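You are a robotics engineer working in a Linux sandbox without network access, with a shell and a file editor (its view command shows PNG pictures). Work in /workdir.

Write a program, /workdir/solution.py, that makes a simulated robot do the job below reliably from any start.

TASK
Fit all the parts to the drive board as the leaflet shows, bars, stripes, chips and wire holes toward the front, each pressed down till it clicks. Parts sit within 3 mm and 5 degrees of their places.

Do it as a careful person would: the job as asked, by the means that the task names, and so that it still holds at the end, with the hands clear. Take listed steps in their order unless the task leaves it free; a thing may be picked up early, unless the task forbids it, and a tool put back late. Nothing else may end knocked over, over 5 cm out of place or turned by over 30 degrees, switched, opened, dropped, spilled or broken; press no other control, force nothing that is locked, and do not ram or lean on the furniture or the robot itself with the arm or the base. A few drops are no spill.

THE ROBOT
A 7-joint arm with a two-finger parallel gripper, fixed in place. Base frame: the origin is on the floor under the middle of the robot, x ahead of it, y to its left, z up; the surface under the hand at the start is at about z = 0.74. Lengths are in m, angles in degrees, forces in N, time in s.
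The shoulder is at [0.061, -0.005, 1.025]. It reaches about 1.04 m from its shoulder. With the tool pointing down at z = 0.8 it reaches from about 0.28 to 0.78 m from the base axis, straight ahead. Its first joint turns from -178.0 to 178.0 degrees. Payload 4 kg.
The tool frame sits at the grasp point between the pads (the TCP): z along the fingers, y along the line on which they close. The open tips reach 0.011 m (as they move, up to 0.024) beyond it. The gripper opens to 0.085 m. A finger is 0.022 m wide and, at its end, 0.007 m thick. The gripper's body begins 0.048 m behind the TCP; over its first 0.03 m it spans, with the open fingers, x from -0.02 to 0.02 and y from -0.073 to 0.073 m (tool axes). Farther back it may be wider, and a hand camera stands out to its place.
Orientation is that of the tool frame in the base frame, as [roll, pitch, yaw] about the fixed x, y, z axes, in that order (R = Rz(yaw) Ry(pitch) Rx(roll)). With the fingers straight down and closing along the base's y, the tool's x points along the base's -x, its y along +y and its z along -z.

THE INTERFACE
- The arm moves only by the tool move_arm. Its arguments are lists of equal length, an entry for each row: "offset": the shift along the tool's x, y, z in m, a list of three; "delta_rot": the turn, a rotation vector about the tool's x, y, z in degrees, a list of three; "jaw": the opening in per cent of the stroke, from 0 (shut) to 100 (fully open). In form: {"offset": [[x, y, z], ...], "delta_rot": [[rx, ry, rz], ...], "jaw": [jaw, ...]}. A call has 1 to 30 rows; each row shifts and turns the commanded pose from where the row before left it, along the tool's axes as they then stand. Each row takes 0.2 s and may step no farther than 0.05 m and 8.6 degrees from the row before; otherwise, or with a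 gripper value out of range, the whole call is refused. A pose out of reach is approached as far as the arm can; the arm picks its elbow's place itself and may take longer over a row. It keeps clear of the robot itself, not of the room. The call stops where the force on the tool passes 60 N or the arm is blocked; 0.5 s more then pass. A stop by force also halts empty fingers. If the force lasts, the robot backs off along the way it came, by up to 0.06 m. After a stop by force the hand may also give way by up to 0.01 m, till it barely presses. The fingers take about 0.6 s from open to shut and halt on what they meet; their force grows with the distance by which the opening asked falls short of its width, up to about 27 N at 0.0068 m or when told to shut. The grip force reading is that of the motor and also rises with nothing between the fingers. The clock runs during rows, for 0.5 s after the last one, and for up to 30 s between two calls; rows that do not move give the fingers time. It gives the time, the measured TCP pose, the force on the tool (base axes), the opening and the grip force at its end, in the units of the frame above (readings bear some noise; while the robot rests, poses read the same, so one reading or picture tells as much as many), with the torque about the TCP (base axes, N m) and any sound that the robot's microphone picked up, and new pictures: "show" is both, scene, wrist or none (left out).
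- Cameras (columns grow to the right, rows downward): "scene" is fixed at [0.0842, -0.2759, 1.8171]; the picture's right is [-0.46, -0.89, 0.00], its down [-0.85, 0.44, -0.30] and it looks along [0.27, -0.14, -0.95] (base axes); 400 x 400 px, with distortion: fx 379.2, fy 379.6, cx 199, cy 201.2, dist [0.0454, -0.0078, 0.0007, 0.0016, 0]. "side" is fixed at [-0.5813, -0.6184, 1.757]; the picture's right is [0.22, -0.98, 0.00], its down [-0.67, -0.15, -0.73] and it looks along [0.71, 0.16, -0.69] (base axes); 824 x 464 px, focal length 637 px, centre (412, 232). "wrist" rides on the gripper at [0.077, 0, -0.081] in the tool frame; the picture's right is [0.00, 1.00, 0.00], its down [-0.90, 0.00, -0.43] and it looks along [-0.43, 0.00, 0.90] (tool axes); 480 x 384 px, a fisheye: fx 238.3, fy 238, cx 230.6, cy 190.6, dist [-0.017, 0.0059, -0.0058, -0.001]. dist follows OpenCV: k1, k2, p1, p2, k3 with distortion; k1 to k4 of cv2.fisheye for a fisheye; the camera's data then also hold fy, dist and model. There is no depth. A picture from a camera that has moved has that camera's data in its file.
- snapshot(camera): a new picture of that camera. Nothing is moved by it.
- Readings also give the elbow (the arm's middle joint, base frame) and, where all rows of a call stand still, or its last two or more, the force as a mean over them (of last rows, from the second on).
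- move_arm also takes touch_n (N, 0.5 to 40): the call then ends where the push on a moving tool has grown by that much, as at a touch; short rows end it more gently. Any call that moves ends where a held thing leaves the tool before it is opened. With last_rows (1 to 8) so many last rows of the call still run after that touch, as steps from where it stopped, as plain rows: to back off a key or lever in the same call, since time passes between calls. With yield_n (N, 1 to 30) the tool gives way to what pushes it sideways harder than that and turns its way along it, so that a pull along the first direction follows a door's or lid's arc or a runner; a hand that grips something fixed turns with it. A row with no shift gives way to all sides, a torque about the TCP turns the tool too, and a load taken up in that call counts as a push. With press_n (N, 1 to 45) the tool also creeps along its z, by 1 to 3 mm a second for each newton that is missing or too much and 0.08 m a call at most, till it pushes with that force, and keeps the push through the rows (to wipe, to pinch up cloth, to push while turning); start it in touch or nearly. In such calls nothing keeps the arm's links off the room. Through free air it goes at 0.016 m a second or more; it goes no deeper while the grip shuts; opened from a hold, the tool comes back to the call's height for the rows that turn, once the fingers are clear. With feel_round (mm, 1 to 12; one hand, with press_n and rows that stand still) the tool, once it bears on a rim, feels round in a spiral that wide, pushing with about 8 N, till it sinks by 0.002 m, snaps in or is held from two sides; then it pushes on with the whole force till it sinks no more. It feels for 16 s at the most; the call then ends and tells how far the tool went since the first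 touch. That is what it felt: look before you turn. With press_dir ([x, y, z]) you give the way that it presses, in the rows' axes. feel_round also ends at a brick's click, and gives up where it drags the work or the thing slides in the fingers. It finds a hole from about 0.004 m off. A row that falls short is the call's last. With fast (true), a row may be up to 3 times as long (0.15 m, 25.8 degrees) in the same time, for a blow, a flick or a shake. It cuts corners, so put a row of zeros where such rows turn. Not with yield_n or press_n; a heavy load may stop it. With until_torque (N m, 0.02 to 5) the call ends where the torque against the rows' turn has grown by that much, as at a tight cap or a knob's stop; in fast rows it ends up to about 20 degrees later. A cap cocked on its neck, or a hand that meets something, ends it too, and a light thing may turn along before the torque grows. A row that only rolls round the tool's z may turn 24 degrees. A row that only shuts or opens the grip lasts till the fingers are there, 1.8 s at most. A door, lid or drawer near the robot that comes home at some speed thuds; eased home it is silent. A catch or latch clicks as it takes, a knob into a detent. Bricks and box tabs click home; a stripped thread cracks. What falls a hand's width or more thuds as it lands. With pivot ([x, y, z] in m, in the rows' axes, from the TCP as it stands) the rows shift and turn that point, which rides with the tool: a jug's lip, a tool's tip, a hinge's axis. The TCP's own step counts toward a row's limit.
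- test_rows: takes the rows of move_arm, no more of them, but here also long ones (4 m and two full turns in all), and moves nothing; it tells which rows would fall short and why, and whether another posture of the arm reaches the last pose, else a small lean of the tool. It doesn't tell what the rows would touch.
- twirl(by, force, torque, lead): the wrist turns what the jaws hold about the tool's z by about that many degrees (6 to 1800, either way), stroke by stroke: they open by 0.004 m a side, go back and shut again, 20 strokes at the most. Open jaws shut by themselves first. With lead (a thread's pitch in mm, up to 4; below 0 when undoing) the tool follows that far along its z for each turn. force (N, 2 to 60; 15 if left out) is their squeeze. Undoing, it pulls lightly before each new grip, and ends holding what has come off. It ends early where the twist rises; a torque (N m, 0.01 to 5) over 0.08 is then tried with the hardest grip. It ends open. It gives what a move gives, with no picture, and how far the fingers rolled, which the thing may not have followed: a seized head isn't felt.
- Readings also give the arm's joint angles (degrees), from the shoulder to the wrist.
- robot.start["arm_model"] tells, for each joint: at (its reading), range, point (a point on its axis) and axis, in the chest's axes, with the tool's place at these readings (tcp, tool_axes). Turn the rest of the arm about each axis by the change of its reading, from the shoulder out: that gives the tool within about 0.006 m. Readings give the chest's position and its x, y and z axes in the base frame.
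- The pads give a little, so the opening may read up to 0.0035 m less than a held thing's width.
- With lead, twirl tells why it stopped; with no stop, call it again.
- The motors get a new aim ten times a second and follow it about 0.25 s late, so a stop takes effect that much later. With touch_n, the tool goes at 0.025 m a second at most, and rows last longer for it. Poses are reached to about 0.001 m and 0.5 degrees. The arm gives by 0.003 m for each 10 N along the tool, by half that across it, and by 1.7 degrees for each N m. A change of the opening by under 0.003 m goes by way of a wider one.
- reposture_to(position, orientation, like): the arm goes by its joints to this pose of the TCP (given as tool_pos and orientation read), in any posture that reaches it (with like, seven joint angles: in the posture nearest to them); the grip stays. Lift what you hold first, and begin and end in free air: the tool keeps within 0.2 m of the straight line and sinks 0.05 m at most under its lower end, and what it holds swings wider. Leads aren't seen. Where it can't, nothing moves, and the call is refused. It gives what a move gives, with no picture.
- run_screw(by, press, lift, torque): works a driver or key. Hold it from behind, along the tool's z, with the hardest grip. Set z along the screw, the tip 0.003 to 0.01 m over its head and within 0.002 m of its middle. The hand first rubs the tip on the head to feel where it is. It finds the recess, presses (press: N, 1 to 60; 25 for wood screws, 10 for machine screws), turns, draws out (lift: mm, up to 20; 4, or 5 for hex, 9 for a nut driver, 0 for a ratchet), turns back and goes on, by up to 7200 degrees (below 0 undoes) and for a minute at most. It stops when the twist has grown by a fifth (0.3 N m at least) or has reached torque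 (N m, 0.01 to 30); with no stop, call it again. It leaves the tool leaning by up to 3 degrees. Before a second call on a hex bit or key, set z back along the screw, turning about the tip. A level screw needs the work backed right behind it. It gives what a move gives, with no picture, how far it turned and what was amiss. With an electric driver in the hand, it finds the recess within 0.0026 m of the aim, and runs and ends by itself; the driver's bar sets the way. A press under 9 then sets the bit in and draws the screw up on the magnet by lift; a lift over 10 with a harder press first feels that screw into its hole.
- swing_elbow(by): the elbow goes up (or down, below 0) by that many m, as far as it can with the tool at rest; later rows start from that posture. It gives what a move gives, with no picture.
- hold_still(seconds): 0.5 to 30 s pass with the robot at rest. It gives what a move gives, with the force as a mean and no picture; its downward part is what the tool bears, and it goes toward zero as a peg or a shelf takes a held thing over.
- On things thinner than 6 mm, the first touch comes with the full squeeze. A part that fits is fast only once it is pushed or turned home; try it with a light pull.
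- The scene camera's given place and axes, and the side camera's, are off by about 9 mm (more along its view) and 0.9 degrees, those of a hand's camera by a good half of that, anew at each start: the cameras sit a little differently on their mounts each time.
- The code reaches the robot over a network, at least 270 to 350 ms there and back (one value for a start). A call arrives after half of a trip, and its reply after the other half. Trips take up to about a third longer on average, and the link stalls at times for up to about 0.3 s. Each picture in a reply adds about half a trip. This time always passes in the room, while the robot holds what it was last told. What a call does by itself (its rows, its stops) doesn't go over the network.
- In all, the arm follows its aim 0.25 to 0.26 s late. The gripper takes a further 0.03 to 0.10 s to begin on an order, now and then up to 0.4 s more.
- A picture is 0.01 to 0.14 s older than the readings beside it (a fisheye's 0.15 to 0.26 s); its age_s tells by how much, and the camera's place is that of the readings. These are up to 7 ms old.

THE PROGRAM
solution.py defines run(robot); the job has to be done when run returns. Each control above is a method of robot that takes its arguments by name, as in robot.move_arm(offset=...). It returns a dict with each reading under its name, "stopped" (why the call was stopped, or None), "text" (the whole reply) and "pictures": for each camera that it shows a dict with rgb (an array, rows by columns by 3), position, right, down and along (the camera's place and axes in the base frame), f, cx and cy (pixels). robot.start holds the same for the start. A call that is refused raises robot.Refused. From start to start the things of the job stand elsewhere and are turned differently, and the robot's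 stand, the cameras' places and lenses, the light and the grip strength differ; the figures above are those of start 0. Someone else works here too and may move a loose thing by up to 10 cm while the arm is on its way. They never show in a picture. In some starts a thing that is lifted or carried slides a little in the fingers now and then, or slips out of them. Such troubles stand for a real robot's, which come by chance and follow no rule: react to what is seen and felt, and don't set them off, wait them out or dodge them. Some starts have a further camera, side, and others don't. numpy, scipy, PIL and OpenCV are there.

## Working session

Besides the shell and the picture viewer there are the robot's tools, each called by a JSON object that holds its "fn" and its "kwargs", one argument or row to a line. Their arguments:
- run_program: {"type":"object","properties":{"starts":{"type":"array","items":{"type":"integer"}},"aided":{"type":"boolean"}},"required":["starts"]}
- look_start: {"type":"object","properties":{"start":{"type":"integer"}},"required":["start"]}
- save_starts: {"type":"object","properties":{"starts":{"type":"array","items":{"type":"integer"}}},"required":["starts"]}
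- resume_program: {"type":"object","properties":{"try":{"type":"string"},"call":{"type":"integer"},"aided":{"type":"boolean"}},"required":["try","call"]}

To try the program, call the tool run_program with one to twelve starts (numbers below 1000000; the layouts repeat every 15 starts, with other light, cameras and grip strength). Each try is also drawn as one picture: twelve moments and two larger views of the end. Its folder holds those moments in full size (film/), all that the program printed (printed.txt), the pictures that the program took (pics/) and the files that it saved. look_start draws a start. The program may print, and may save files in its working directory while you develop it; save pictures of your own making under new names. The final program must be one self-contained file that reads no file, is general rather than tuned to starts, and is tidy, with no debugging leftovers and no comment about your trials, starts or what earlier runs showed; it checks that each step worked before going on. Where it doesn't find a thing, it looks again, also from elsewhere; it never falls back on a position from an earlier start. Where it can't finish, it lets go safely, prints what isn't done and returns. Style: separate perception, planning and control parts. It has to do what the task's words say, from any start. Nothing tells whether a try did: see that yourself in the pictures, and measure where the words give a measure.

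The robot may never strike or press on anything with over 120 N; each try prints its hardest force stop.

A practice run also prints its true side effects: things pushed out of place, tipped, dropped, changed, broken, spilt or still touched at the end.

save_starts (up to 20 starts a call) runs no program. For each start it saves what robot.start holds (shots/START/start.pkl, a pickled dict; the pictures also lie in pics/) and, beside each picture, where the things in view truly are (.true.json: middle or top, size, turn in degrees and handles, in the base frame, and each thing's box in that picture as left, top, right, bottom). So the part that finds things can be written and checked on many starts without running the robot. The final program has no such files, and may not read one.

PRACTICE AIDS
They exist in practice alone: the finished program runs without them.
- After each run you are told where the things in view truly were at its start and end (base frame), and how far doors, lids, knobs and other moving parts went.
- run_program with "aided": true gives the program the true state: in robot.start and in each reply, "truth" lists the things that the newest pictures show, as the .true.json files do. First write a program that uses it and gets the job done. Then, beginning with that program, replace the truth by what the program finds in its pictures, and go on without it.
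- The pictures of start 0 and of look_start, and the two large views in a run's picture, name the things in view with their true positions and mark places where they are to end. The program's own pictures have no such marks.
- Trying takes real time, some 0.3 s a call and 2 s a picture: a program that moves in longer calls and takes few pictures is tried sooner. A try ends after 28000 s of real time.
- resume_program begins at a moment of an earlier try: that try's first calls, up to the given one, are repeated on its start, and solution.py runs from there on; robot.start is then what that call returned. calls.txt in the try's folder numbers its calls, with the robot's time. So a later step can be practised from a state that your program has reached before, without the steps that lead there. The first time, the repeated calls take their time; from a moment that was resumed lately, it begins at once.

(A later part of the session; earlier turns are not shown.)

```bash
cd /workdir; sed -n 620,1180p solution.py
```

```text
    step = 0.25
    steps = np.arange(-reach - 1.5, reach + 1.51, step)
    origin = view.project(points)
    out = view.project(points + across * pixel[:, None]) - origin
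    side = unit(view.project(points + along * pixel[:, None]) - origin)
    line = origin[:, None] + steps[:, None] * out[:, None]
    profile = sum(view.sample(line + k * side[:, None]) for k in (-0.8, 0, 0.8)) / 3
    change = ndimage.gaussian_filter1d(profile, 0.45 / step, axis=1, order=1, mode="nearest") / step
    grey = change.mean(-1)
    size = np.sqrt(grey ** 2 + 4 * np.mean((change - grey[..., None]) ** 2, -1))
    contrast = size / (0.035 * profile.mean(-1) + 2.5)
    peak = np.zeros(size.shape, bool)
    peak[:, 1:-1] = (size[:, 1:-1] >= size[:, :-2]) & (size[:, 1:-1] > size[:, 2:])
    peak &= (np.abs(steps) <= reach) & (grey * shape.contrasts[shape.edges[5][index], None] >= 0)
    merit = peak * np.minimum(contrast, 3) * np.exp(-(steps / reach) ** 2)
    best = np.clip(merit.argmax(1), 1, len(steps) - 2)
    row = np.arange(len(best))
    before, top, after = (size[row, best + k] for k in (-1, 0, 1))
    place = steps[best] + step * np.clip(0.5 * (before - after) / np.minimum(before - 2 * top + after, -1e-6), -1, 1)
    strength = np.clip(contrast[row, best] - 0.4, 0, 1) * (merit[row, best] > 0) * np.clip(slant * 1.3, 0, 1)
    return EdgeMatches(carry(pose, shape.edges[6][index]), across, place * pixel, pixel, strength)


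def solve_edges(blocks, stiffness, pull, reach):
    """Robust least squares over (matches, rows) blocks, with a spring on each unknown."""
    change = np.zeros(len(stiffness))
    for scale in (reach, reach / 2, reach / 3):
        normal, right = np.diag(stiffness), stiffness * pull
        for matches, rows in blocks:
            weighted = rows.T * matches.weights(max(scale, 0.6), matches.offset - rows @ change)
            normal, right = normal + weighted @ rows, right + weighted @ matches.offset
        change = np.linalg.solve(normal, right)
    return change


def edge_share(matches):
    """The share of the edge points that the pictures confirm."""
    found = [each.strength * (np.abs(each.offset) < 0.8 * each.pixel) for each in matches]
    return np.concatenate(found).sum() / (sum(map(len, found)) + 10)


def fit_edges(views, shape, pose, spread, reaches, others=(), axes=np.eye(3)):
    """Fits a pose to the shape's edges; spread is how far it may shift along and turn about each of the axes."""
    moved, twists = np.zeros(6), np.kron(np.eye(2), axes)
    for reach in reaches:
        about = carry(pose, shape.middle)
        found = [match_edges(view, shape, pose, reach, others) for view in views]
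        blocks = [(each, each.rows(about) @ twists) for each in found]
        change = solve_edges(blocks, np.power(spread, -2.0), -moved, reach)
        moved += change
        pose = nudged(pose, twists @ change, about)
    return pose, found


# =============================================================================
# Perception: the board and the hand camera's mount
# =============================================================================

PATTERN_HALF = np.array([0.156, 0.096])


def plane_grid(half_x, half_y, cell, level=0.0):
    """Points of a level plane, laid out like a picture from above."""
    x, y = np.meshgrid(np.arange(-half_x, half_x + cell / 2, cell), np.arange(half_y, -half_y - cell / 2, -cell))
    return np.stack([x, y, np.full(x.shape, level)], -1)


@functools.lru_cache
def board_pattern(cell):
    """The empty board from above, in rough colours."""
    paint = {"laminate": (70, 125, 80), "green": (55, 110, 60), "white": (200, 200, 180),
             "metal": (190, 190, 175), "black": (55, 55, 55)}
    colours = np.float32([paint[solid.material] for solid in BOARD.solids] + [(95, 120, 130)])
    grid = plane_grid(*PATTERN_HALF, cell, 0.03)
    eye = 5 * Z
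    index = cast(BOARD.solids, eye, unit(grid.reshape(-1, 3) - eye))[1]
    return cv2.GaussianBlur(colours[index].reshape(grid.shape), (0, 0), 0.8)


def match_board(view, middle, half, yaws, cell=3 * MM):
    """The board pose that fits the picture best within a square, and the likeness (up to 1)."""
    pattern = board_pattern(cell)
    grid = plane_grid(*(half + PATTERN_HALF), cell, 0.03)
    best = (-1.0, None)
    for yaw in yaws:
        plane = frame(turn(Z, yaw), (*middle[:2], BENCH))
        likeness = cv2.matchTemplate(view.sample(view.project(carry(plane, grid))), pattern, cv2.TM_CCOEFF_NORMED)
        _, peak, _, (column, row) = cv2.minMaxLoc(likeness)
        if peak > best[0]:
            at = grid[row + pattern.shape[0] // 2, column + pattern.shape[1] // 2] * (1, 1, 0)
            best = (peak, plane @ frame(None, at))
    return best[1], best[0]


def locate_board(view, middle, half):
    """Searches all turns coarsely, then finely round the best."""
    pose, _ = match_board(view, middle, half, range(0, 360, 4), cell=6 * MM)
    return match_board(view, pose[:3, 3], 0.018, heading(pose[:3, 0]) + np.arange(-4, 4.1, 0.5))


def spot_board(pictures):
    """The board's rough pose in the picture that shows it best, and the likeness."""
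    sightings = [locate_board(View(pictures[camera]), (0.45, 0), 0.6) for camera in ("scene", "wrist")]
    return max(sightings, key=lambda sighting: sighting[1])


def match_sockets(view, board, reach, cell=0.8 * MM):
    """Finds the white sockets' tops up to reach pixels away; each counts as two edges."""
    found = []
    for top in (solid.corners[4:] for solid in BOARD.bodies if solid.material == "white"):
        if not view.shows(carry(board, top)).all():
            continue
        middle = carry(board, top.mean(0))
        pixel = np.linalg.norm(middle - view.eye) / view.focal[0]
        pattern = np.pad(np.ones(np.int32(np.ptp(top, axis=0)[1::-1] / cell + 0.5), np.float32), 5)
        half = (np.array(pattern.shape[::-1]) - 1 + 2 * round(reach * pixel / cell)) * cell / 2
        grid = carry(board, top.mean(0) + plane_grid(*half, cell))
        likeness = cv2.matchTemplate(view.sample(view.project(grid)).min(-1), pattern, cv2.TM_CCOEFF_NORMED)
        _, peak, _, (column, row) = cv2.minMaxLoc(likeness)
        shift = grid[row:row + pattern.shape[0], column:column + pattern.shape[1]].mean((0, 1)) - middle
        first = unit(np.cross(middle - view.eye, board[:3, 0]))
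        for across in (first, unit(np.cross(middle - view.eye, first))):
            found.append((middle, across, across @ shift, pixel, np.clip(3 * peak - 1, 0, 1)))
    columns = [np.array(column) for column in zip(*found)] or [np.zeros((0, 3))] * 2 + [np.zeros(0)] * 3
    return EdgeMatches(*columns)


def match_board_edges(view, board, reach):
    return match_edges(view, BOARD, board, reach)


def calibrate(views, board, mount):
    """Fits the board's pose and the camera's mount to the board's edges.

    The mount is the camera's true pose in its given pose. Each view may also be a little
    off by itself. Returns the two poses and the share of edges that were confirmed.
    """
    spread = [0.05, 0.05, 0.0001, 0.0001, 0.0001, 0.2] + [0.006] * 3 + [0.012] * 3
    spread += ([0.35 * MM] * 3 + [0.001] * 3) * len(views)
    moved = np.zeros(len(spread))
    rounds = [(match_sockets, reach) for reach in (20, 10, 6)]
    rounds += [(match_board_edges, reach) for reach in (2.5, 2, 1.5, 1.5)]
    for match, reach in rounds:
        blocks = []
        for number, view in enumerate(views):
            own = slice(12 + 6 * number, 18 + 6 * number)
            view.pose = view.given @ mount
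            view.pose = nudged(view.pose, moved[own], view.eye)
            matches = match(view, board, reach)
            rows = np.zeros((len(matches.offset), len(spread)))
            rows[:, :6], rows[:, own] = matches.rows(board[:3, 3]), -matches.rows(view.eye)
            rows[:, 6:12] = rows[:, own] @ np.kron(np.eye(2), view.pose[:3, :3])
            blocks.append((matches, rows))
        change = solve_edges(blocks, np.power(spread, -2.0), -moved, reach)
        moved += change
        board = nudged(board, change[:6], board[:3, 3])
        mount = mount @ nudged(np.eye(4), change[6:12], np.zeros(3))
    return levelled(board), mount, edge_share([matches for matches, _ in blocks])


def board_as_seen(view, board, things):
    """Where the board seems to be in one view, which also takes up the small errors of that view."""
    return fit_edges([view], BOARD, board, (MM, MM, 0.2 * MM, 0.001, 0.001, 0.003), (3, 2, 1.5), things)[0]


def levelled(pose):
    """The nearest pose that stands flat on the bench."""
    return frame(turn(Z, heading(pose[:3, 0])), (*pose[:2, 3], BENCH))


# =============================================================================
# Perception: colours
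# =============================================================================
# Pictures are balanced so that the bench has its listed colour. A paint is a
# colour in full light, the deepest usual shade, the share of glare, how much
# it mirrors the bench and the tolerance of its hue.

PAINTS = {
    "bench": ((101, 126, 135), 0.45, 0.02, 0.3, 0.022),
    "foam": ((86, 92, 89), 0.4, 0.02, 0.12, 0.022),
    "laminate": ((40, 97, 59), 0.6, 0.9, 0.1, 0.025),
    "metal": ((206, 216, 198), 0.3, 0.5, 0.1, 0.028),
    "white": ((209, 214, 191), 0.33, 0.1, 0.25, 0.022),
    "beige": ((193, 202, 185), 0.3, 0.2, 0.2, 0.022),
    "black": ((52, 55, 50), 0.16, 0.2, 0.2, 0.026),
    "yellow": ((227, 203, 62), 0.23, 0.5, 0.1, 0.022),
    "red": ((180, 58, 44), 0.27, 0.5, 0.24, 0.025),
    "orange": ((207, 121, 42), 0.25, 0.5, 0.15, 0.025),
    "blue": ((53, 100, 170), 0.25, 0.55, 0.25, 0.022),
    "green": ((80, 151, 93), 0.24, 0.3, 0.12, 0.026),
    "navy": ((42, 72, 128), 0.35, 0.35, 0.12, 0.022),
    "brown": ((67, 50, 38), 0.25, 0.2, 0.38, 0.022),
    "maroon": ((98, 39, 32), 0.25, 0.5, 0.08, 0.04),
    "purple": ((71, 53, 95), 0.19, 0.5, 0.1, 0.022),
    "wire": ((123, 81, 37), 0.33, 0.9, 0.04, 0.07),
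}
BLENDS = {"copper": {"wire": 0.9, "beige": 0.05, "black": 0.05}, "print": {"black": 0.6, "metal": 0.4},
          "label": {"white": 0.8, "print": 0.2}, "anything": {}, "clutter": {},
          "mirror": {"metal": 0.5, "bench": 0.15, "laminate": 0.1, "foam": 0.1, "black": 0.15},
          "ribs": {"mirror": 1}, "crest": {"mirror": 1}}
MATERIALS = [*PAINTS, *BLENDS]
NEUTRAL, BOUNCE, SUNNY, VIVID, GRAIN = (0.97, 1, 0.98), 0.35, 0.25, 0.11, 1.5
SURROUNDINGS = {"bench": 0.55, "foam": 0.2, "laminate": 0.25}
TONE_LOW, TONE_STEP, TONE_BINS = np.array([2.0, -1.6, -1.6]), np.array([0.08, 0.04, 0.04]), (52, 88, 80)


def tone(rgb):
    """Brightness and two hue axes, all logarithmic."""
    level = np.log(np.maximum(rgb, 0) + 10)
    return np.stack([level.mean(-1), level[..., 0] - level[..., 1], level[..., 2] - level[..., 1]], -1)


def tone_bin(rgb):
    index = np.int32((tone(rgb) - TONE_LOW) / TONE_STEP)
    return np.ravel_multi_index(tuple(np.moveaxis(index, -1, 0)), TONE_BINS, mode="clip")


def paint_density(colour, shade, glare, mirror, tolerance, count=40000):
    """How a paint's tones spread with light and glare, with the surface nearby, and from camera to camera."""
    random = np.random.default_rng(0)
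    sunny, glaring, dimming, shining, mirroring = random.random((5, count, 1))
    near = np.array([PAINTS[name][0] for name in random.choice(list(SURROUNDINGS), 100, p=list(SURROUNDINGS.values()))])
    near = np.resize(near, (count, 3))
    light = np.where(sunny < SUNNY, 0.75, shade) ** dimming
    sources = (light * colour * (near / near[:, 1:2]) ** (BOUNCE * (1 - light)),
               light * NEUTRAL * 25 * 8 ** shining * (glaring < glare), near * mirror * mirroring)
    rgb = sum(source ** 2.2 for source in sources) ** (1 / 2.2)
    grey = rgb.mean(1, keepdims=True)
    rgb = grey + (rgb - grey) * random.normal(1, VIVID, (count, 1)) + random.normal(0, GRAIN, (count, 3))
    counts = np.float32(np.bincount(tone_bin(np.minimum(rgb, 270)), minlength=np.prod(TONE_BINS)).reshape(TONE_BINS))
    spread = np.array([0.1, tolerance, tolerance]) / TONE_STEP
    return sum(share / count * ndimage.gaussian_filter(counts, width * spread, truncate=3).ravel()
               for share, width in ((0.85, 1), (0.15, 3)))


@functools.lru_cache
def densities():
    """For each material and tone, how much likelier the tone is than on an unknown thing."""
    table = np.zeros((len(MATERIALS), np.prod(TONE_BINS)), np.float32)
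    rows, painted = dict(zip(MATERIALS, table)), table[:len(PAINTS)]
    for name, paint in PAINTS.items():
        rows[name] += paint_density(*paint) * 20000
    for name, shares in BLENDS.items():
        rows[name] += sum(share * rows[other] for other, share in shares.items())
    rows["anything"] += painted[2:].mean(0) + 1
    rows["clutter"] += painted.max(0)
    return table


def first_hits(eye, rays, things):
    """For each ray, the distance to the bench or the nearest (shape, pose) and the material there."""
    depth = (BENCH - eye[2]) / np.minimum(rays[:, 2], -1e-3)
    material = np.full(len(rays), MATERIALS.index("bench"))
    for shape, pose in things:
        centre = carry(pose, shape.middle) - eye
        near = np.flatnonzero(centre @ centre - np.maximum(rays @ centre, 0) ** 2 < shape.radius ** 2)
        if len(near):
            distance, solid = cast(shape.solids, carry(inverse(pose), eye), rays[near] @ pose[:3, :3])
            first = distance < depth[near]
            depth[near[first]] = distance[first]
            material[near[first]] = np.array([MATERIALS.index(each.material) for each in shape.solids])[solid[first]]
    return depth, material


def balance(view, board, things):
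    """Scales the picture's colours so that the bare bench gets its listed colour."""
    points = carry(board, plane_grid(0.52, 0.3, 0.008).reshape(-1, 3))
    points = points[view.shows(points)]
    points = points[first_hits(view.eye, unit(points - view.eye), things)[1] == MATERIALS.index("bench")]
    if len(points) > 30:
        colours = view.sample(view.project(points)[None])[0]
        grey = colours.sum(1)
        usual = colours[(grey >= np.percentile(grey, 40)) & (grey <= np.percentile(grey, 80))]
        view.gain = PAINTS["bench"][0] / np.median(usual, 0)


# =============================================================================
# Perception: the trays, the leaflet and other things on the bench
# =============================================================================

MAP_HALF, MAP_CELL = (0.66, 0.42), 4 * MM
ON_BENCH = (0.01, 0.01, 1e-5, 1e-5, 1e-5, 0.1)  # the spread of a pose that stays flat on the bench


def material_map(views, board, material, level):
    """A map round the board: each view's chance that a level plane shows the material (NaN: not seen)."""
    grid = carry(board, plane_grid(*MAP_HALF, MAP_CELL, level))
    maps = []
    for view in views:
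        tones = tone_bin(view.sample(view.project(grid)) * view.gain)
        own, other = (densities()[MATERIALS.index(name), tones] for name in (material, "anything"))
        seen = view.shows(grid.reshape(-1, 3)).reshape(own.shape) & (np.linalg.norm(grid - view.eye, axis=-1) < 0.55)
        maps.append(np.ma.array(own / (own + other), mask=~seen))
    return np.ma.stack(maps)


def match_rectangle(image, size, allowed, yaws):
    """The pose in the board's frame of the rectangle that is highest inside and lowest round it."""
    grid = plane_grid(*MAP_HALF, MAP_CELL)
    reach = MAP_CELL * round((np.hypot(*size) / 2 + 0.02) / MAP_CELL)
    best = (-np.inf, None)
    for yaw in yaws:
        beyond = (np.abs(plane_grid(reach, reach, MAP_CELL) @ turn(Z, yaw))[..., :2] - np.divide(size, 2)).max(-1)
        kernel = np.clip(-beyond / MAP_CELL, -1, 1) * (np.abs(beyond) < 0.02)
        response = cv2.filter2D(np.float32(image), -1, np.float32(kernel / np.abs(kernel).sum()))
        at = np.unravel_index(np.argmax(np.where(allowed(grid[..., 0], grid[..., 1]), response, -np.inf)), image.shape)
        if response[at] > best[0]:
            best = (response[at], frame(turn(Z, yaw), grid[at]))
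    return best[1]


def locate_trays(views, board):
    """The poses of the trays on the two sides of the board."""
    foam = material_map(views, board, "foam", TRAY_TOP * MM).mean(0).filled(0)
    poses = {}
    for side, sign in (("left", -1), ("right", 1)):
        size = (TRAYS[side].high - TRAYS[side].low)[:2]
        pose = board @ match_rectangle(foam, size, lambda x, y: (sign * x > 0.2) & (np.abs(y) < 0.2), range(-30, 31, 2))
        near = [view for view in views if np.linalg.norm(view.eye - pose[:3, 3]) < 0.45]
        poses[side] = levelled(fit_edges(near, TRAYS[side], pose, ON_BENCH, (4, 3, 2, 1.5))[0])
    return poses


def locate_tall_things(views, board):
    """The leaflet and whatever else covers a large stretch of the bench behind the board."""
    covered = 1 - material_map(views, board, "bench", 0).max(0).filled(1)
    size = (LEAFLET.high - LEAFLET.low)[:2]
    pose = board @ match_rectangle(covered, size, lambda x, y: (y > 0.2) & (np.abs(x) < 0.25), range(-20, 21))
    pose = pose @ frame(None, -LEAFLET.middle * (1, 1, 0))
    pose = levelled(fit_edges(views, LEAFLET, pose, ON_BENCH, (6, 4, 3, 2))[0])
    things = [(LEAFLET, pose)]
    grid = plane_grid(*MAP_HALF, MAP_CELL)
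    beside = np.abs(carry(inverse(pose) @ board, grid)[..., 0]) > size[0] / 2 + 0.1
    blots = np.uint8((covered > 0.7) & beside & (grid[..., 1] > 0.14))
    labels, count = ndimage.label(cv2.morphologyEx(blots, cv2.MORPH_OPEN, np.ones((14, 14))))
    for label in range(1, count + 1):
        outline = cv2.convexHull(np.float32(grid[labels == label][:, :2] / MM))[:, 0]
        things.append((Shape([Solid(cv2.approxPolyDP(outline, 4, True)[:, 0], 0, 330, "clutter")]), board))
    return things


class Terrain:
    """The height of what stands on the bench, on a millimetre grid round the board."""

    SIZE = np.int32(np.multiply(MAP_HALF, 2000)) + 1

    def __init__(self, board, heights=None):
        self.board, self.spread = board, {}
        self.heights = np.zeros(self.SIZE[::-1], np.float32) if heights is None else heights

    def adding(self, things):
        heights = self.heights.copy()
        for shape, pose in things:
            pose = inverse(self.board) @ pose
            for solid in shape.solids:
                corners = (carry(pose, solid.corners)[:, :2] + MAP_HALF) / MM
                low, high = (np.clip(np.int32(end), 0, self.SIZE) for end in (corners.min(0), corners.max(0) + 2))
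                for row in range(low[1], high[1], 100):
                    x, y = np.meshgrid(np.arange(low[0], high[0]), np.arange(row, min(row + 100, high[1])))
                    starts = np.stack([x * MM - MAP_HALF[0], y * MM - MAP_HALF[1], np.ones(x.shape)], -1)
                    top = 1 - solid.entry(carry(inverse(pose), starts), -pose[2, :3])
                    if solid.mark is None:
                        heights[y, x] = np.maximum(heights[y, x], top)
                    elif shape in TRAYS.values():
                        heights[y, x] -= np.isfinite(top) * POCKET_DEPTH * MM
        return Terrain(self.board, heights)

    def at_least(self, height):
        return Terrain(self.board, np.maximum(self.heights, np.float32(height)))

    def widened(self, margin):
        if margin not in self.spread:
            disc = cv2.getStructuringElement(cv2.MORPH_ELLIPSE if abs(margin) < 5 else cv2.MORPH_RECT,
                                             (2 * abs(margin) + 1,) * 2)
            self.spread[margin] = (cv2.dilate if margin > 0 else cv2.erode)(self.heights, disc)
        return self.spread[margin]

    def clearance(self, points, margin=0):
        """How high points are over the terrain, widened by a margin in millimetres (below 0: narrowed)."""
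        local = carry(inverse(self.board), points)
        x, y = (np.clip(np.int32((local[..., k] + MAP_HALF[k]) / MM + 0.5), 0, self.SIZE[k] - 1) for k in (0, 1))
        return local[..., 2] - self.widened(margin)[y, x]

    def lowest(self, poses, points, margin):
        """For each pose, the least clearance of the points that it carries."""
        if not len(poses):
            return np.zeros(0)
        if len(poses) > 400:
            return np.hstack([self.lowest(half, points, margin) for half in np.array_split(poses, 2)])
        grid = frame(np.diag([1 / MM, 1 / MM, 1]), (*np.divide(MAP_HALF, MM), 0)) @ inverse(self.board)
        x, y, z = np.float32((grid @ poses)[:, :3].swapaxes(0, 1)) @ np.float32([*points.T, np.ones(len(points))])
        return (z - cv2.remap(self.widened(margin), x, y, cv2.INTER_NEAREST, borderMode=cv2.BORDER_REPLICATE)).min(1)


# =============================================================================
# Perception: the parts
# =============================================================================

SIGHTS = sphere_points(400).astype(np.float32)
CUBE_TURNS = Rotation.create_group("O").as_matrix()
HALF_TURN = frame(turn(Z, 180))
EVIDENCE_CAP = 3.0


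def ripple(rgb, pixel):
    """For pixels that are so large on the thing: the evidence for a field of fine stripes, and for a bright line."""
    scale = 1.6 * MM / pixel
    level = np.float32(tone(rgb)[..., 0])
    ridges = level - cv2.GaussianBlur(level, (0, 0), scale)
    energy = cv2.GaussianBlur(np.abs(ridges), (0, 0), 1.1 * scale)
    disc = cv2.getStructuringElement(cv2.MORPH_ELLIPSE, (int(7 * scale) | 1,) * 2)
    stripes = np.clip(3 * np.log(cv2.morphologyEx(energy, cv2.MORPH_OPEN, disc) / 0.05 + 1e-6), -1.5, EVIDENCE_CAP)
    return stripes, 5 * np.tanh(ridges / 0.15)


def evidence(rgb, expected, materials, pixel):
    """For each material, a picture of how strongly the colours speak for it against what is expected there."""
    table, tones = densities(), tone_bin(rgb)
    behind = 0.4 * table[MATERIALS.index("anything"), tones]
    for index in np.unique(expected):
        behind += cv2.GaussianBlur(np.float32(expected == index), (0, 0), 0.9) * table[index, tones]
    own = np.array([table[MATERIALS.index(name), tones] for name in materials])
    pictures = np.clip(np.log((own + 0.05) / behind), -EVIDENCE_CAP, EVIDENCE_CAP)
    if "ribs" in materials:
        plain = cv2.blur(np.float32(expected <= MATERIALS.index("foam")), (5, 5))
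        stripes, ridges = ripple(rgb, pixel)
        ribbed = (pictures[materials.index("ribs")] + np.minimum(stripes, stripes * (0.3 + 0.7 * plain))) / 1.5
        pictures[materials.index("ribs")] = ribbed - 0.2 * ridges
        if "crest" in materials:
            pictures[materials.index("crest")] = ribbed + ridges
    return pictures


class Patch:
    """The part of a view round a point, with the depth of known things and the evidence for materials."""

    def __init__(self, view, centre, half, things, materials):
        self.eye, distance = view.eye, np.linalg.norm(centre - view.eye)
        along = unit(centre - view.eye)
        right = unit(np.cross(view.pose[:3, 1], along))
        self.axes = np.stack([right, np.cross(along, right), along], 1)
        self.focal = view.focal[0]
        self.middle = int(np.ceil(half / distance * self.focal))
        self.size = 2 * self.middle + 1
        u, v = np.meshgrid(*[(np.arange(self.size) - self.middle) / self.focal] * 2)
        rays = unit(np.stack([u, v, np.ones(u.shape)], -1)) @ self.axes.T
        self.rays, pixels = rays.reshape(-1, 3), view.project(self.eye + rays)
        depth, expected = (each.reshape(u.shape) for each in first_hits(self.eye, self.rays, things + view.hand))
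        depth = depth * (rays @ along)
        near = cv2.dilate(np.uint8(depth < 0.7 * distance), np.ones((5, 5))) > 0
        self.depth = np.where(view.contains(pixels) & ~near, depth, 0).astype(np.float32)
        pictures = evidence(view.sample(pixels) * view.gain, expected, materials, distance / self.focal)
        self.evidence = np.float32(pictures.reshape(-1, self.size))

    def covered(self, shape, pose):
        """The evidence of each pixel that the shape covers at a pose."""
        distance, solid = cast(shape.painted, carry(inverse(pose), self.eye), self.rays @ pose[:3, :3])
        seen = np.flatnonzero(distance * (self.rays @ self.axes[:, 2]) < self.depth.ravel() + 2 * MM)
        materials = np.array([shape.materials.index(each.material) for each in shape.painted])
        return self.evidence.reshape(-1, len(self.rays))[materials[solid[seen]], seen]


@functools.lru_cache
def surface_samples(shape, spacing):
    """Points about the shape's middle, their materials, how squarely each of SIGHTS sees them, and their areas."""
    points, normals, areas, materials = shape.surface(spacing)
    facing = np.maximum(SIGHTS @ normals.T, 0)
    for row, sight in zip(facing, SIGHTS):
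        front = np.flatnonzero(row)
        row[front[shape.blocks(points[front] + normals[front] * 0.2 * MM, sight)]] = 0
    return np.float32(points - shape.middle), np.float32(materials), np.uint8(facing * 255), np.float32(areas / 255)


def colour_scores(shape, patches, rotations, middles, spacing):
    """For many poses of the shape, roughly: the summed evidence of the pixels that it covers, and their number."""
    if len(rotations) > 500:
        halves = zip(np.array_split(rotations, 2), np.array_split(middles, 2))
        return np.hstack([colour_scores(shape, patches, *half, spacing) for half in halves])
    points, materials, facing, areas = surface_samples(shape, spacing)
    scores, counts = np.zeros((2, len(rotations)))
    for patch in patches:
        turned = np.float32(patch.axes.T @ rotations)
        offsets = np.float32((middles - patch.eye) @ patch.axes)
        x, y, z = ((turned[:, axis] @ points.T + offsets[:, axis, None]) for axis in range(3))
        scale = np.float32(patch.focal) / z
        column, row = x * scale + patch.middle, np.clip(y * scale + patch.middle, 0, patch.size - 1)
        sight = np.argmin(np.einsum("nij,ni->nj", turned, offsets) @ SIGHTS.T, 1)
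        in_sight = z < cv2.remap(patch.depth, column, row, cv2.INTER_NEAREST) + 2 * MM
        weight = facing[sight] * areas * scale * scale * in_sight
        value = cv2.remap(patch.evidence, column, row + materials * patch.size, cv2.INTER_LINEAR)
        scores += np.einsum("np,np->n", weight, value)
        counts += weight.sum(1)
    return scores, counts


def distinct(rotations, scores, count, angle):
    """The indices of the best rotations that are at least an angle apart."""
    kept, free = [], np.ones(len(scores), bool)
    flat = rotations.reshape(-1, 9)
    while free.any() and len(kept) < count:
        kept.append(np.argmax(np.where(free, scores, -np.inf)))
        free &= flat @ flat[kept[-1]] < 1 + 2 * np.cos(np.radians(angle))
    return kept


def climb(score, rotations, middles, shifts, radius, children=12):
    """Improves each pose by random steps that shrink through the given sizes in millimetres."""
    random = np.random.default_rng(0)
    count = len(rotations)
    for shift in np.multiply(shifts, MM):
        steps = random.normal(size=(count, children, 6)) * shift * (random.random((count, children, 6)) < 0.6)
        steps[:, 0] = 0
        tried = Rotation.from_rotvec(steps[..., 3:].reshape(-1, 3) * 1.5 / radius).as_matrix()
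        tried = tried @ np.repeat(rotations, children, 0), (middles[:, None] + steps[..., :3]).reshape(-1, 3)
        scores = score(*tried)
        best = scores.reshape(count, children).argmax(1) + np.arange(count) * children
        rotations, middles = tried[0][best], tried[1][best]
    return rotations, middles, scores[best]


@functools.lru_cache
def trial_rotations():
    """Each face up at each heading, and an even spread of all other rotations."""
    faces = [np.eye(3), turn(X, 90), turn(X, -90), turn(Y, 90), turn(Y, -90), turn(X, 180)]
    faces += [turn(np.cross(up, Z), angle_between(up, Z)) for up in sphere_points(70)]
    return np.array([turn(Z, yaw) @ face for face in faces for yaw in range(0, 360, 20)])


def ground_misfit(shape, terrain, rotations, middles):
    """What each pixel of a pose costs for floating over the terrain or being sunk in it.

    Pins may stick in anything but the bench.
    """
    points = np.vstack([shape.corners - shape.middle, surface_samples(shape, shape.radius / 2)[0]])
    body = points[points[:, 2] + shape.middle[2] > -0.1 * MM]
    poses = np.tile(np.eye(4), (len(middles), 1, 1))
    poses[:, :3, :3], poses[:, :3, 3] = rotations, middles
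    under_bench = BENCH - middles[:, 2] - (rotations[:, 2] @ points.T).min(1)
    misfit = np.maximum.reduce([terrain.lowest(poses, points, 2), -terrain.lowest(poses, body, -2), under_bench])
    return 0.1 * np.clip(misfit / MM - 1, 0, 8)


def pose_scores(shape, patches, terrain, fineness, rotations, middles):
    """The colours' evidence for poses, less for those that don't rest on the terrain."""
    scores, counts = colour_scores(shape, patches, rotations, middles, shape.radius / fineness)
    return scores - counts * ground_misfit(shape, terrain, rotations, middles)


def likeliest(shape, score, rotations, middles):
    """The best few of many poses, each finely improved."""
    kept = distinct(rotations, score(rotations, middles), 8, 12)
    rotations, middles, scores = climb(score, rotations[kept], middles[kept], np.geomspace(1.0, 0.25, 8), shape.radius)
    return [frame(rotations[i], middles[i] - rotations[i] @ shape.middle) for i in distinct(rotations, scores, 4, 12)]


def search_pose(kind, patches, terrain, guess):
    """Likely poses of a part whose middle is near a guess, the best first."""
    shape = kind.shape
    coarse, fine = (functools.partial(pose_scores, shape, patches, terrain, fineness) for fineness in (5, 11))
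    rotations = trial_rotations()
    hub = kind.hub - shape.middle
```

```bash
cd /workdir; sed -n 1180,1700p solution.py
```

```text
    hub = kind.hub - shape.middle
    rotations, middles, scores = climb(coarse, rotations, guess - rotations @ hub / 2, [3], shape.radius, 4)
    for count, shifts in ((150, (3, 2.5, 2)), (40, (2, 1.5, 1.5, 1, 1))):
        kept = distinct(rotations, scores, count, 15)
        rotations, middles, scores = climb(coarse, rotations[kept], middles[kept], shifts, shape.radius)
    best = scores.argmax()
    twins = rotations[best] @ (turns(Z, np.arange(0, 360, 15)) if kind is CAN else CUBE_TURNS)
    rotations = np.vstack([rotations, twins])
    middles = np.vstack([middles, middles[best] + rotations[best] @ hub - twins @ hub])
    return likeliest(shape, fine, *climb(coarse, rotations, middles, [1.0, 0.7], shape.radius)[:2])


def search_round(kind, patches, terrain, pose):
    """Likely poses among those that are a little turned and shifted from one."""
    shape, random = kind.shape, np.random.default_rng(0)
    score = functools.partial(pose_scores, shape, patches, terrain, 8)
    rotations = Rotation.from_rotvec(random.normal(0, 0.25, (80, 3))).as_matrix() @ pose[:3, :3]
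    middles = carry(pose, shape.middle) + random.normal(0, 4 * MM, (80, 3))
    return likeliest(shape, score, *climb(score, rotations, middles, np.geomspace(2.5, 0.8, 7), shape.radius)[:2])


def best_views(views, point, things, count):
    """The nearest views that show the point, from directions that differ."""
    cloud = point + 0.012 * sphere_points(14) * (1, 1, 0.3) + 0.005 * Z
    merit = np.array([view.shows(cloud, things).mean() ** 2 / np.linalg.norm(view.eye - point) ** 2 for view in views])
    sights = unit([view.eye - point for view in views])
    chosen = []
    while merit.max() > 2 and len(chosen) < count:
        chosen.append(merit.argmax())
        merit = merit * np.clip(np.linalg.norm(sights - sights[chosen[-1]], axis=1) / 0.5, 0, 1)
    return [views[index] for index in chosen]


def mark_evidence(shape, pose, views, things):
    """Over how many pixels of their borders the black and white marks show their contrast."""
    total = 0.0
    for view in views:
        index = visible_edges(view, shape, pose, things)
        index = index[shape.contrasts[shape.edges[5][index]] != 0]
        if len(index):
            points, _, outward, cap, _, number, _ = (column[index] for column in shape.edges)
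            outward = np.where(np.abs(np.sum(outward * shape.marks[number], 1))[:, None] > 0.5, cap, outward)
            pixels = view.project(carry(pose, points + np.multiply.outer([-1.2 * MM, 1.2 * MM], outward)))
            inside, outside = tone(view.sample(pixels))[..., 0]
            width = np.linalg.norm(pixels[0] - pixels[1], axis=1)
            total += np.minimum(width, 4) @ (np.tanh((outside - inside) / 0.25) * shape.contrasts[number] - 0.25)
    return total * shape.spacing / (2.5 * MM)


@dataclass(eq=False)
class Sighting:
    """A part's pose with its evidence, the colours' and edges' agreement (up to 1) and its lead over twins."""
    kind: Kind
    pose: np.ndarray
    score: float
    colour: float
    edges: float
    sure_of_top: float = np.inf
    sure_of_front: float = np.inf

    @property
    def credible(self):
        return (self.colour > 0.15 and self.edges > 0.4) or (self.colour > 0.05 and self.edges > 0.5)

    @property
    def recognised(self):
        """Credible enough for a part that is expected here; shade may spoil its colour."""
        return self.credible or (self.colour > -0.15 and self.edges > 0.55)

    @property
    def clear(self):
        return self.colour > 0.35 and self.edges > 0.6

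    @property
    def certain(self):
        return (self.colour > 0.1 and self.edges > (0.6 if self.kind.ribbed else 0.5)
                and min(self.sure_of_top, self.sure_of_front) > self.kind.lead)

    @property
    def telling_side(self):
        """The direction from which a further look would clear up a doubt, or zero."""
        return self.pose[:3, :3] @ self.kind.face * (self.sure_of_front < self.kind.lead)

    def holds(self, point):
        """Whether a point lies in the part or close by."""
        shape, local = self.kind.shape, carry(inverse(self.pose), point)
        return (np.abs(local - shape.middle) < (shape.high - shape.low) / 2 + 3 * MM).all()

    @property
    def middle(self):
        return carry(self.pose, self.kind.shape.middle)


def judge(kind, pose, views, patches, things, terrain):
    """Weighs the evidence of colours, edges and marks for a pose."""
    shape = kind.shape
    colours = np.hstack([patch.covered(shape, pose) for patch in patches])
    found = [match_edges(view, shape, pose, 1.5, things) for view in views]
    edges = sum(np.sum((each.strength * np.exp(-(each.offset / each.pixel) ** 2) - 0.35) * shape.spacing / each.pixel)
                for each in found)
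    score = colours.sum() + (16 if kind.ribbed else 4) * edges + 6 * mark_evidence(shape, pose, views, things)
    if terrain:
        score -= len(colours) * ground_misfit(shape, terrain, pose[None, :3, :3], carry(pose, shape.middle)[None])[0]
    return Sighting(kind, pose, score, colours.sum() / (EVIDENCE_CAP * len(colours) + 30), edge_share(found))


def can_roll(kind, pose):
    return kind is CAN and abs(pose[2, 2]) < 0.5


def settled(kind, pose, terrain):
    """The nearest pose in which the part rests flat on the terrain."""
    up = max((up for up, _ in kind.rests), key=lambda up: pose[2, :3] @ up)
    if can_roll(kind, pose):
        up = pose[2, :3] * (1, 1, 0)
    rotation = aligning(pose[:3, :3] @ up, Z) @ pose[:3, :3]
    pose = frame(rotation, carry(pose, kind.hub) - rotation @ kind.hub)
    return shifted(pose, -Z * terrain.clearance(carry(pose, kind.shape.corners), -3).min())


def refine(kind, pose, flat, views, patches, things, terrain):
    """The sighting after a fit to the edges, either flat on the terrain or free."""
    if flat:
        pose = settled(kind, pose, terrain)
        spread = 0.005, 0.005, 0.0001, 0.1 if can_roll(kind, pose) else 1e-5, 1e-5, 0.1
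        pose = fit_edges(views, kind.shape, pose, spread, (3.5, 2.5, 2, 1.5), things, turn(Z, heading(pose[:3, 2])))[0]
    else:
        pose = fit_edges(views, kind.shape, pose, (0.002,) * 3 + (0.1,) * 3, (2.5, 2, 1.5, 1.5), things)[0]
    sighting = judge(kind, pose, views, patches, things, terrain)
    sighting.score += flat * 0.04 * abs(sighting.score)
    return sighting


def best_of(kind, poses, *context):
    """The best sighting from first guesses of the pose, each tried flat and free, and from its twins."""
    def refined(poses):
        return max((refine(kind, pose, flat, *context) for pose in poses for flat in (True, False)),
                   key=lambda each: each.score)

    best = refined(poses)
    twins = sorted((judge(kind, pose, *context) for pose in kind.twins(best.pose)), key=lambda each: -each.score)
    if not np.allclose(twins[0].pose, best.pose):
        best = refined([twins[0].pose])
    for twin in twins[1:]:
        lead = twins[0].score - twin.score
        if twin.pose[:3, 2] @ twins[0].pose[:3, 2] < 0.9:
            best.sure_of_top = min(best.sure_of_top, lead)
        elif twin.pose[:3, 0] @ twins[0].pose[:3, 0] < 0.9:
            best.sure_of_front = min(best.sure_of_front, lead)
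    return best


def fit_part(kind, views, guess, things, terrain, expected=None):
    """The best sighting of a part near a place; the search ends as soon as one is clear."""
    if not views:
        return None
    patches = [Patch(view, guess, kind.shape.radius + 0.015, things, kind.shape.materials) for view in views]
    context = views, patches, things, terrain
    best = None if expected is None else best_of(kind, [expected], *context)
    if not (best and best.clear):
        best = best_of(kind, ([best.pose] if best else []) + search_pose(kind, patches, terrain, guess), *context)
    if not best.clear and best.colour > 0.15:
        best = best_of(kind, [best.pose] + search_round(kind, patches, terrain, best.pose)[:2], *context)
    if kind.symmetric and expected is not None:
        best.pose = min((best.pose, best.pose @ HALF_TURN), key=lambda pose: apart(pose, expected)[1])
    return best


def agreement(kind, pose, view, things):
    """How well one view shows the part at about this pose."""
    patches = [Patch(view, carry(pose, kind.shape.middle), kind.shape.radius + 0.005, things, kind.shape.materials)]
    pose = fit_edges([view], kind.shape, pose, (0.001,) * 3 + (0.03,) * 3, (3, 2), things)[0]
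    return judge(kind, pose, [view], patches, things, None)


def track(part, views, things, terrain):
    """A new sighting of a known part from close views, the newest last, or None if it is gone.

    Views from before the part has moved are dropped.
    """
    def fitted(chosen):
        return fit_part(part.kind, chosen, part.middle, things, terrain, part.pose)

    seen = agreement(part.kind, part.pose, views[-1], things)
    absent = seen.colour < -0.2
    if len(views) > 1 and not seen.recognised:
        alone = fitted(views[-1:])
        if absent or (alone.clear and alone.edges > seen.edges + 0.2):
            del views[:-1]
            return alone if alone.recognised else None
    sighting = fitted(views[-4:])
    return sighting if sighting.recognised or (len(views) == 1 and not absent) else None


def locate_held(view, kind, expected, things):
    """The pose of a part between the fingers, which may have slid or turned there, and the share of its edges seen.

    One picture tells little along the line of sight, so that way the part is taken to be where it was.
    """
    shape, closing = kind.shape, view.tool[:3, 1]
    middle = carry(expected, shape.middle)
    across = unit(np.cross(closing, middle - view.eye))
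    axes = np.stack([across, closing, np.cross(across, closing)], 1)

    def fitted(shift, angle):
        pose = nudged(expected, np.r_[shift * MM * across, np.radians(angle) * closing], middle)
        spread = 1.5 * MM, MM, 0.2 * MM, 0.003, 0.006, 0.003
        pose, found = fit_edges([view], shape, pose, spread, (4, 2.5, 1.5), things, axes)
        share = edge_share(found)
        return share - abs(shift) / 50 - bool(angle) * (0.15 + abs(angle) / 100), pose, share

    for angles in ([0], range(-24, 25, 6)):
        fits = [fitted(shift, angle) for shift in range(-9, 10, 3) for angle in angles]
        _, pose, share = max(fits, key=lambda fit: fit[0])
        if share > 0.45:
            break
    if kind is CAN:
        pose = fit_edges([view], shape, pose, (1e-4,) * 3 + (1e-4, 1e-4, 0.05), (3, 2, 1.5), things, pose[:3, :3])[0]
    return pose, share


def colour_spots(views, things, terrain, materials):
    """For each material, the places where the views agree on a blot of it, the clearest first."""
    ground = carry(terrain.board, plane_grid(0.58, 0.35, 0.005))
    rise = -terrain.clearance(ground, -6)
    points = ground + np.add.outer([0.006, 0.014, 0.024, 0.042], rise)[..., None] * Z
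    points = points.reshape(-1, *ground.shape[1:])
    sums, weights = np.zeros((len(materials), *points.shape[:2])), np.full(points.shape[:2], 8.0)
    for view in views:
        pixels = np.stack(np.meshgrid(*[np.arange(0, size, 2) for size in view.rgb.shape[1::-1]]), -1)
        rays = view.rays(pixels).reshape(-1, 3)
        depth, expected = (each.reshape(pixels.shape[:2]) for each in first_hits(view.eye, rays, things + view.hand))
        depth = cv2.erode(np.float32(depth * view.contains(pixels, 4)), np.ones((3, 3)))
        at, distance = view.project(points) / 2, np.linalg.norm(points - view.eye, axis=-1)
        weight = view.contains(2 * at) * (view.sample(at, depth, cv2.INTER_NEAREST) > distance - 0.004) / distance ** 2
        weights += weight
        for total, blots in zip(sums, evidence(view.rgb[::2, ::2] * view.gain, expected, materials, 2.4 * MM)):
            total += weight * view.sample(at, cv2.GaussianBlur(blots, (0, 0), 1.7) + 0.6, cv2.INTER_LINEAR)
    spots = {}
    for material, total in zip(materials, sums):
        clear = (total / weights).reshape(-1, *rise.shape) * (rise < 0.06)
        clear[3] *= material == CAN.lid
        level, clear = np.minimum(clear.argmax(0), 2), clear.max(0)
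        rows, columns = np.nonzero((clear == ndimage.maximum_filter(clear, 7)) & (clear > 0.1))
        spots[material] = [points.reshape(-1, *ground.shape)[level[row, column], row, column]
                           for _, row, column in sorted(zip(-clear[rows, columns], rows, columns))]
    return spots


SEARCH_ORDER = ["yellow", "green", "purple", "navy", "blue", "maroon", "orange", "red", "copper", "beige",
                "brown", "ribs", "black"]


def find_parts(kinds, views, things, terrain):
    """Sightings of as many of the kinds as the views show, the most telling colours first."""
    colours = sorted({each for kind in kinds for each in (kind.material, kind.lid) if each})
    spots = colour_spots(views, things, terrain, colours)
    found = []
    for material in sorted({kind.material for kind in kinds}, key=SEARCH_ORDER.index):
        wanted = [kind for kind in kinds if kind.material == material]
        known = things + [(each.kind.shape, each.pose) for each in found]
        places, fits = [], []
        for colour in filter(None, (material, wanted[0].lid)):
            places += [spot for spot in spots[colour] if not any(each.holds(spot) for each in found)][:len(wanted) + 3]
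        for place in places:
            near = best_views(views, place, known, 4)
            if not any(each.holds(place) for each, _ in fits if each.colour > 0.55 and each.edges > 0.7):
                worth = 1 / (8 + sum(np.linalg.norm(view.eye - place) ** -2 for view in near))
                sightings = [fit_part(kind, near, place, known, terrain) for kind in dict.fromkeys(wanted)]
                fits += [(each, each.score * each.edges * worth) for each in sightings if each and each.credible]
        for sighting, merit in sorted(fits, key=lambda fit: -fit[1]):
            if merit > 4 and sighting.kind in wanted and not any(each.holds(sighting.middle) for each in found):
                wanted.remove(sighting.kind)
                found.append(sighting)
    return found


@dataclass
class Scene:
    """What is known to be where."""
    board: np.ndarray
    trays: dict = field(default_factory=dict)
    tall: list = field(default_factory=list)
    bare: np.ndarray = None
    loose: list = field(default_factory=list)
    fitted: list = field(default_factory=list)
    ground: Terrain = None

    def __post_init__(self):
        if self.ground is None:
            guesses = [(UNCHARTED, self.board)]
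            self.ground = Terrain(self.board).adding(self.furniture + guesses)

    @property
    def furniture(self):
        return [(BOARD, self.board), *[(TRAYS[side], pose) for side, pose in self.trays.items()], *self.tall]

    def parts(self, without=()):
        return ([(seat.kind.shape, self.board @ seat.pose) for seat in self.fitted]
                + [(part.kind.shape, part.pose) for part in self.loose if part not in without])

    def things(self, without=()):
        return self.furniture + self.parts(without)

    def terrain(self, without=()):
        return self.ground.adding(self.parts(without))

    def empty_seats(self):
        return [seat for seat in LEAFLET_ORDER if seat not in self.fitted]

    def loose_of(self, kind):
        return [part for part in self.loose if part.kind is kind]

    def unseen(self):
        """The kind of each part that is neither fitted nor known to lie anywhere."""
        kinds = [seat.kind for seat in self.empty_seats()]
        for part in self.loose:
            kinds.remove(part.kind)
        return kinds

    def avoid(self, point):
        """Takes the bench round a point for not bare."""
        grid = carry(self.board, plane_grid(*MAP_HALF, MAP_CELL))
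        self.bare &= np.linalg.norm((grid - point)[..., :2], axis=-1) > 0.06

    def map_furniture(self, views):
        for view in views:
            balance(view, self.board, self.furniture)
        self.trays, self.tall = locate_trays(views, self.board), locate_tall_things(views, self.board)
        for view in views:
            balance(view, self.board, self.furniture)
        self.ground = Terrain(self.board).adding(self.furniture)
        bench = material_map(views, self.board, "bench", 0).max(0).filled(0) > 0.5
        self.bare = ndimage.binary_erosion(ndimage.binary_closing(bench, iterations=8), iterations=12)


# =============================================================================
# Planning: the arm's postures
# =============================================================================

DOWN = np.diag([-1.0, 1.0, -1.0]) @ turn(Z, 180)


def pointing_down(camera_heading, pitch=0.0):
    """The tool with its camera toward a heading; a pitch swings the fingers that way too."""
    return turn(Z, camera_heading) @ turn(Y, -pitch) @ DOWN


class Kinematics:
    """The arm seen as a shoulder, an elbow and a wrist, which is good to a few degrees."""

    SWIVELS = np.radians(np.arange(-60, 61, 10))
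    MARGINS = (12, 5, 12, 14, 12, 3, 10), (12, 5, 12, 8, 12, 3, 10)  # kept from the joints' low and high ends

    def __init__(self, start):
        model = start["arm_model"]
        points = np.array(model["point"])
        self.shoulder = np.add(start["chest position"], (*points[0, :2], points[1, 2]))
        self.upper, self.fore, self.hand = np.linalg.norm(np.diff([*points[1::2], model["tcp"]], axis=0), axis=1)
        self.low, self.high = np.array(model["range"]).T

    def chain(self, joints):
        """The elbows, the wrists and the tool poses for rows of joint angles."""
        q = np.atleast_2d(joints).T
        upper = turns(Z, q[0]) @ turns(Y, q[1])
        fore = upper @ turns(Z, -q[2]) @ turns(Y, q[3])
        hand = fore @ turns(Z, -q[4]) @ turns(Y, q[5]) @ turns(Z, 180 - q[6])
        elbows = self.shoulder + self.upper * upper[:, :, 2]
        wrists = elbows + self.fore * fore[:, :, 2]
        return elbows, wrists, [frame(axes, wrist + self.hand * axes[:, 2]) for axes, wrist in zip(hand, wrists)]

    def postures(self, poses):
        """For each pose, sets of joint angles that reach it, and how awkward each is (infinity: unusable)."""
        line = (poses[:, :3, 3] - self.hand * poses[:, :3, 2] - self.shoulder)[:, None]
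        distance = np.linalg.norm(line, axis=-1, keepdims=True)
        along = np.clip((self.upper ** 2 - self.fore ** 2 + distance ** 2) / (2 * distance), -self.upper, self.upper)
        side = unit(np.cross(Z, line))
        out = np.cos(self.SWIVELS)[:, None] * np.cross(unit(line), side) + np.sin(self.SWIVELS)[:, None] * side
        elbow = along * unit(line) + np.sqrt(self.upper ** 2 - along ** 2) * out
        sign = np.where(np.sum(elbow[..., :2] * line[..., :2], -1) < 0, -1, 1)
        q1 = np.degrees(np.arctan2(sign * elbow[..., 1], sign * elbow[..., 0]))
        q2 = sign * np.degrees(np.arccos(np.clip(elbow[..., 2] / self.upper, -1, 1)))
        upper = turns(Z, q1) @ turns(Y, q2)
        x, y, z = np.einsum("nsij,nsi->jns", upper, unit(line - elbow))
        q3, q4 = -np.degrees(np.arctan2(y, x)), np.degrees(np.arccos(np.clip(z, -1, 1)))
        wrist = (upper @ turns(Z, -q3) @ turns(Y, q4)).swapaxes(2, 3) @ poses[:, None, :3, :3] @ turn(Z, 180)
        q5 = -np.degrees(np.arctan2(wrist[..., 1, 2], wrist[..., 0, 2]))
        q6 = np.degrees(np.arccos(np.clip(wrist[..., 2, 2], -1, 1)))
        q7 = -np.degrees(np.arctan2(wrist[..., 2, 1], -wrist[..., 2, 0]))
        joints = np.concatenate([np.stack([q1, q2, q3, q4, q5 + flip, q6 * (1 - flip / 90), q7 + flip], -1)
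                                 for flip in (0, 180)], 1)
        joints = (joints + 180) % 360 - 180
        room = np.minimum(joints - self.low - self.MARGINS[0], self.high - joints - self.MARGINS[1])
        strain = np.sum(1.5 * np.exp(-room / 7), -1) + 1.5 * np.exp(-(joints[..., 5] / 18) ** 2)
        strain += np.tile(self.SWIVELS, 2) ** 2 + (joints[..., 2] / 120) ** 2 + (joints[..., 4] / 150) ** 2
        return joints, np.where((room.min(-1) > 0) & (np.hypot(line[..., 0], line[..., 1]) > 0.17), strain, np.inf)

    def strains(self, poses):
        return self.postures(np.asarray(poses))[1].min(1)

    def posture(self, pose, near):
        """The easiest posture for the pose, with some weight on staying near another."""
        joints, strain = (each[0] for each in self.postures(pose[None]))
        return joints[np.argmin(strain + np.abs(joints - near).sum(1) / 1500)]

    @staticmethod
    def twisted(joints):
        """Whether the wrist or the shoulder is bent the wrong way round."""
        return abs(joints[4]) > 110 or abs(joints[2]) > 110

    def twist(self, start, end):
        """How far the tool turns about its own axis when the joints go straight from start to end."""
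        poses = self.chain(np.linspace(start, end, 16))[2]
        return sum(rotvec(a[:3, :3].T @ b[:3, :3])[2] for a, b in zip(poses, poses[1:]))

    def arc(self, start, end, twist, inward=0.0):
        """Close poses on a way round the shoulder, bent inward, with the roll of the tool nearest to twist."""
        axis = np.cross(start[:3, 2], end[:3, 2])
        tilt = angle_between(start[:3, 2], end[:3, 2])
        roll = rotvec((turn(axis, tilt) @ start[:3, :3]).T @ end[:3, :3])[2]
        roll += 360 * round((twist - roll) / 360)
        ends = [pose[:3, 3] - self.shoulder for pose in (start, end)]
        polar = [(np.hypot(*place[:2]), heading(place), place[2]) for place in ends]
        count = 2 * int(max((apart(start, end)[0] + 2 * inward) / 0.034, np.hypot(roll, tilt) / 7.8)) + 2
        poses = []
        for share in np.linspace(0, 1, count + 1):
            radius, around, height = np.add(polar[0], share * np.subtract(polar[1], polar[0]))
            poses.append(frame(turn(axis, share * tilt) @ start[:3, :3] @ turn(Z, share * roll),
                               self.shoulder + turn(Z, around) @ (radius - inward * np.sin(np.pi * share), 0, height)))
        return np.array(poses)

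    def aloft(self, pose):
        """The pose moved to where the arm has room to swing."""
        wrist = pose[:3, 3] - self.hand * pose[:3, 2] - self.shoulder
        radius = np.hypot(*wrist[:2])
        place = pose[:3, 3] + wrist * (1, 1, 0) * (np.clip(radius, 0.33, 0.42) / radius - 1)
        return frame(pose[:3, :3], (*place[:2], BENCH + 0.27))

    def turning_poses(self, goal, start):
        """Poses aloft in which the arm may change its posture on the way to a goal."""
        poses = [goal]
        for pose, pitch in itertools.product((goal, start), (20, 50, 0)):
            poses.append(frame(pointing_down(heading(pose[:3, 3] - self.shoulder), pitch), pose[:3, 3]))
        return [self.aloft(pose) for pose in poses]


# =============================================================================
# Planning: grasps and regrasps
# =============================================================================

PAD_HALF = 11 * MM
STEEPEST_LEAN = 62
ROOM = [(6 * MM, 3, 0.0), (4 * MM, 2, 0.4), (2.5 * MM, 2, 0.9), (2 * MM, 1, 2.0)]  # gap, margin (mm), cost
REGRASP_COST, PINCH_COST = 3.0, 3.0


@functools.lru_cache(256)
def hand_points(opening):
    """Points on the fingers, on the rest of the gripper, and on the camera and the wrist."""
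    solids = hand_shape(opening).solids
    slim = [solids[index] for index in (0, 1, 2, 7)]
    fingers, gripper = Shape(slim, spacing=4), Shape([solid for solid in solids if solid not in slim], spacing=14)
    return [np.float32(np.vstack(points)) for points in (
        (fingers.corners, fingers.edges[0]), (gripper.corners, gripper.edges[0]), (WRIST.corners, WRIST.edges[0]))]


def contact(points, areas, pads):
    """For pads (side, depth) that close along -y: where each meets the points; the patch's area, middle and radius."""
    outside = np.maximum(np.abs(points[:, 0] - pads[:, :1]) - PAD_HALF, points[:, 2] - pads[:, 1:])
    level = np.where(outside < 1.5 * MM, points[:, 1], -1).max(1)
    under = (outside < -0.7 * MM) & (points[:, 2] - pads[:, 1:] > -0.035) & (points[:, 1] > level[:, None] - 0.4 * MM)
    weights = under * areas
    area = weights.sum(1) + 1e-12
    middle = weights @ points[:, ::2] / area[:, None]
    spread = weights @ np.sum(points[:, ::2] ** 2, 1) / area - np.sum(middle ** 2, 1)
    return level, area, middle, np.sqrt(np.maximum(spread, 1e-12))


@functools.lru_cache
def skin(shape):
    """Close points on the shape's faces, with their normals and areas."""
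    return shape.surface(1.1 * MM)[:3]


class Grasps:
    """Ways of holding a kind of part: tool poses in its frame, with widths and weaknesses.

    Each comes with its lever: how strongly a push along the pins would twist the part in
    the fingers. Rough grasps may pinch edges and pins; they only serve to shift a part.
    """

    PADS = np.array(list(itertools.product(range(-16, 17, 4), np.arange(-12, 16, 1.5)))) * MM

    def __init__(self, kind, directions, rough=False):
        self.kind, self.rough = kind, rough
        rows = [row for closing, approach in directions
                for row in self.along(np.stack([np.cross(closing, approach), closing, approach], 1))]
        self.poses, self.widths, self.weaknesses, self.levers = map(np.array, zip(*rows))
        self.families = np.unique(self.poses[:, :3, :3].round(3) + 0.0, axis=0, return_inverse=True)[1].ravel()

    def along(self, axes):
        """The useful grasps with the tool's axes as given, and with the tool turned half round."""
        points, normals, areas = skin(self.kind.shape)
        points, facing, sides = (points - self.kind.hub) @ axes, normals @ axes[:, 1], []
        for side in (1, -1):
            near = side * facing > 0.3
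            bearing = areas * (self.rough | (side * facing > 0.98))
            sides.append(contact(points[near] * (1, side, 1), bearing[near], self.PADS))
        level, area, middle, radius = map(np.array, zip(*sides))
        skew, off_centre = np.linalg.norm([middle[0] - middle[1], middle.mean(0)], axis=-1)
        if self.rough:
            radius = radius.max(0) + MM
            weakness = 3 * MM / radius + 3 * MM ** 2 / area.min(0) + (skew / (radius + 0.2 * level.sum(0))) ** 2
            weakness += 0.2 * (off_centre / radius) ** 2
        else:
            radius = radius.min(0)
            weakness = 4 * MM / radius + 25 * MM ** 2 / area.min(0) + (skew ** 2 + 0.1 * off_centre ** 2) / radius ** 2
        weakness += np.abs(self.PADS[:, 0]) / 0.06
        deepest = np.where(weakness < 7, weakness, np.inf).reshape(9, -1)
        better = deepest < np.minimum.accumulate(np.c_[np.full(9, np.inf), deepest[:, :-1]], 1) - 0.05
        rows = []
```

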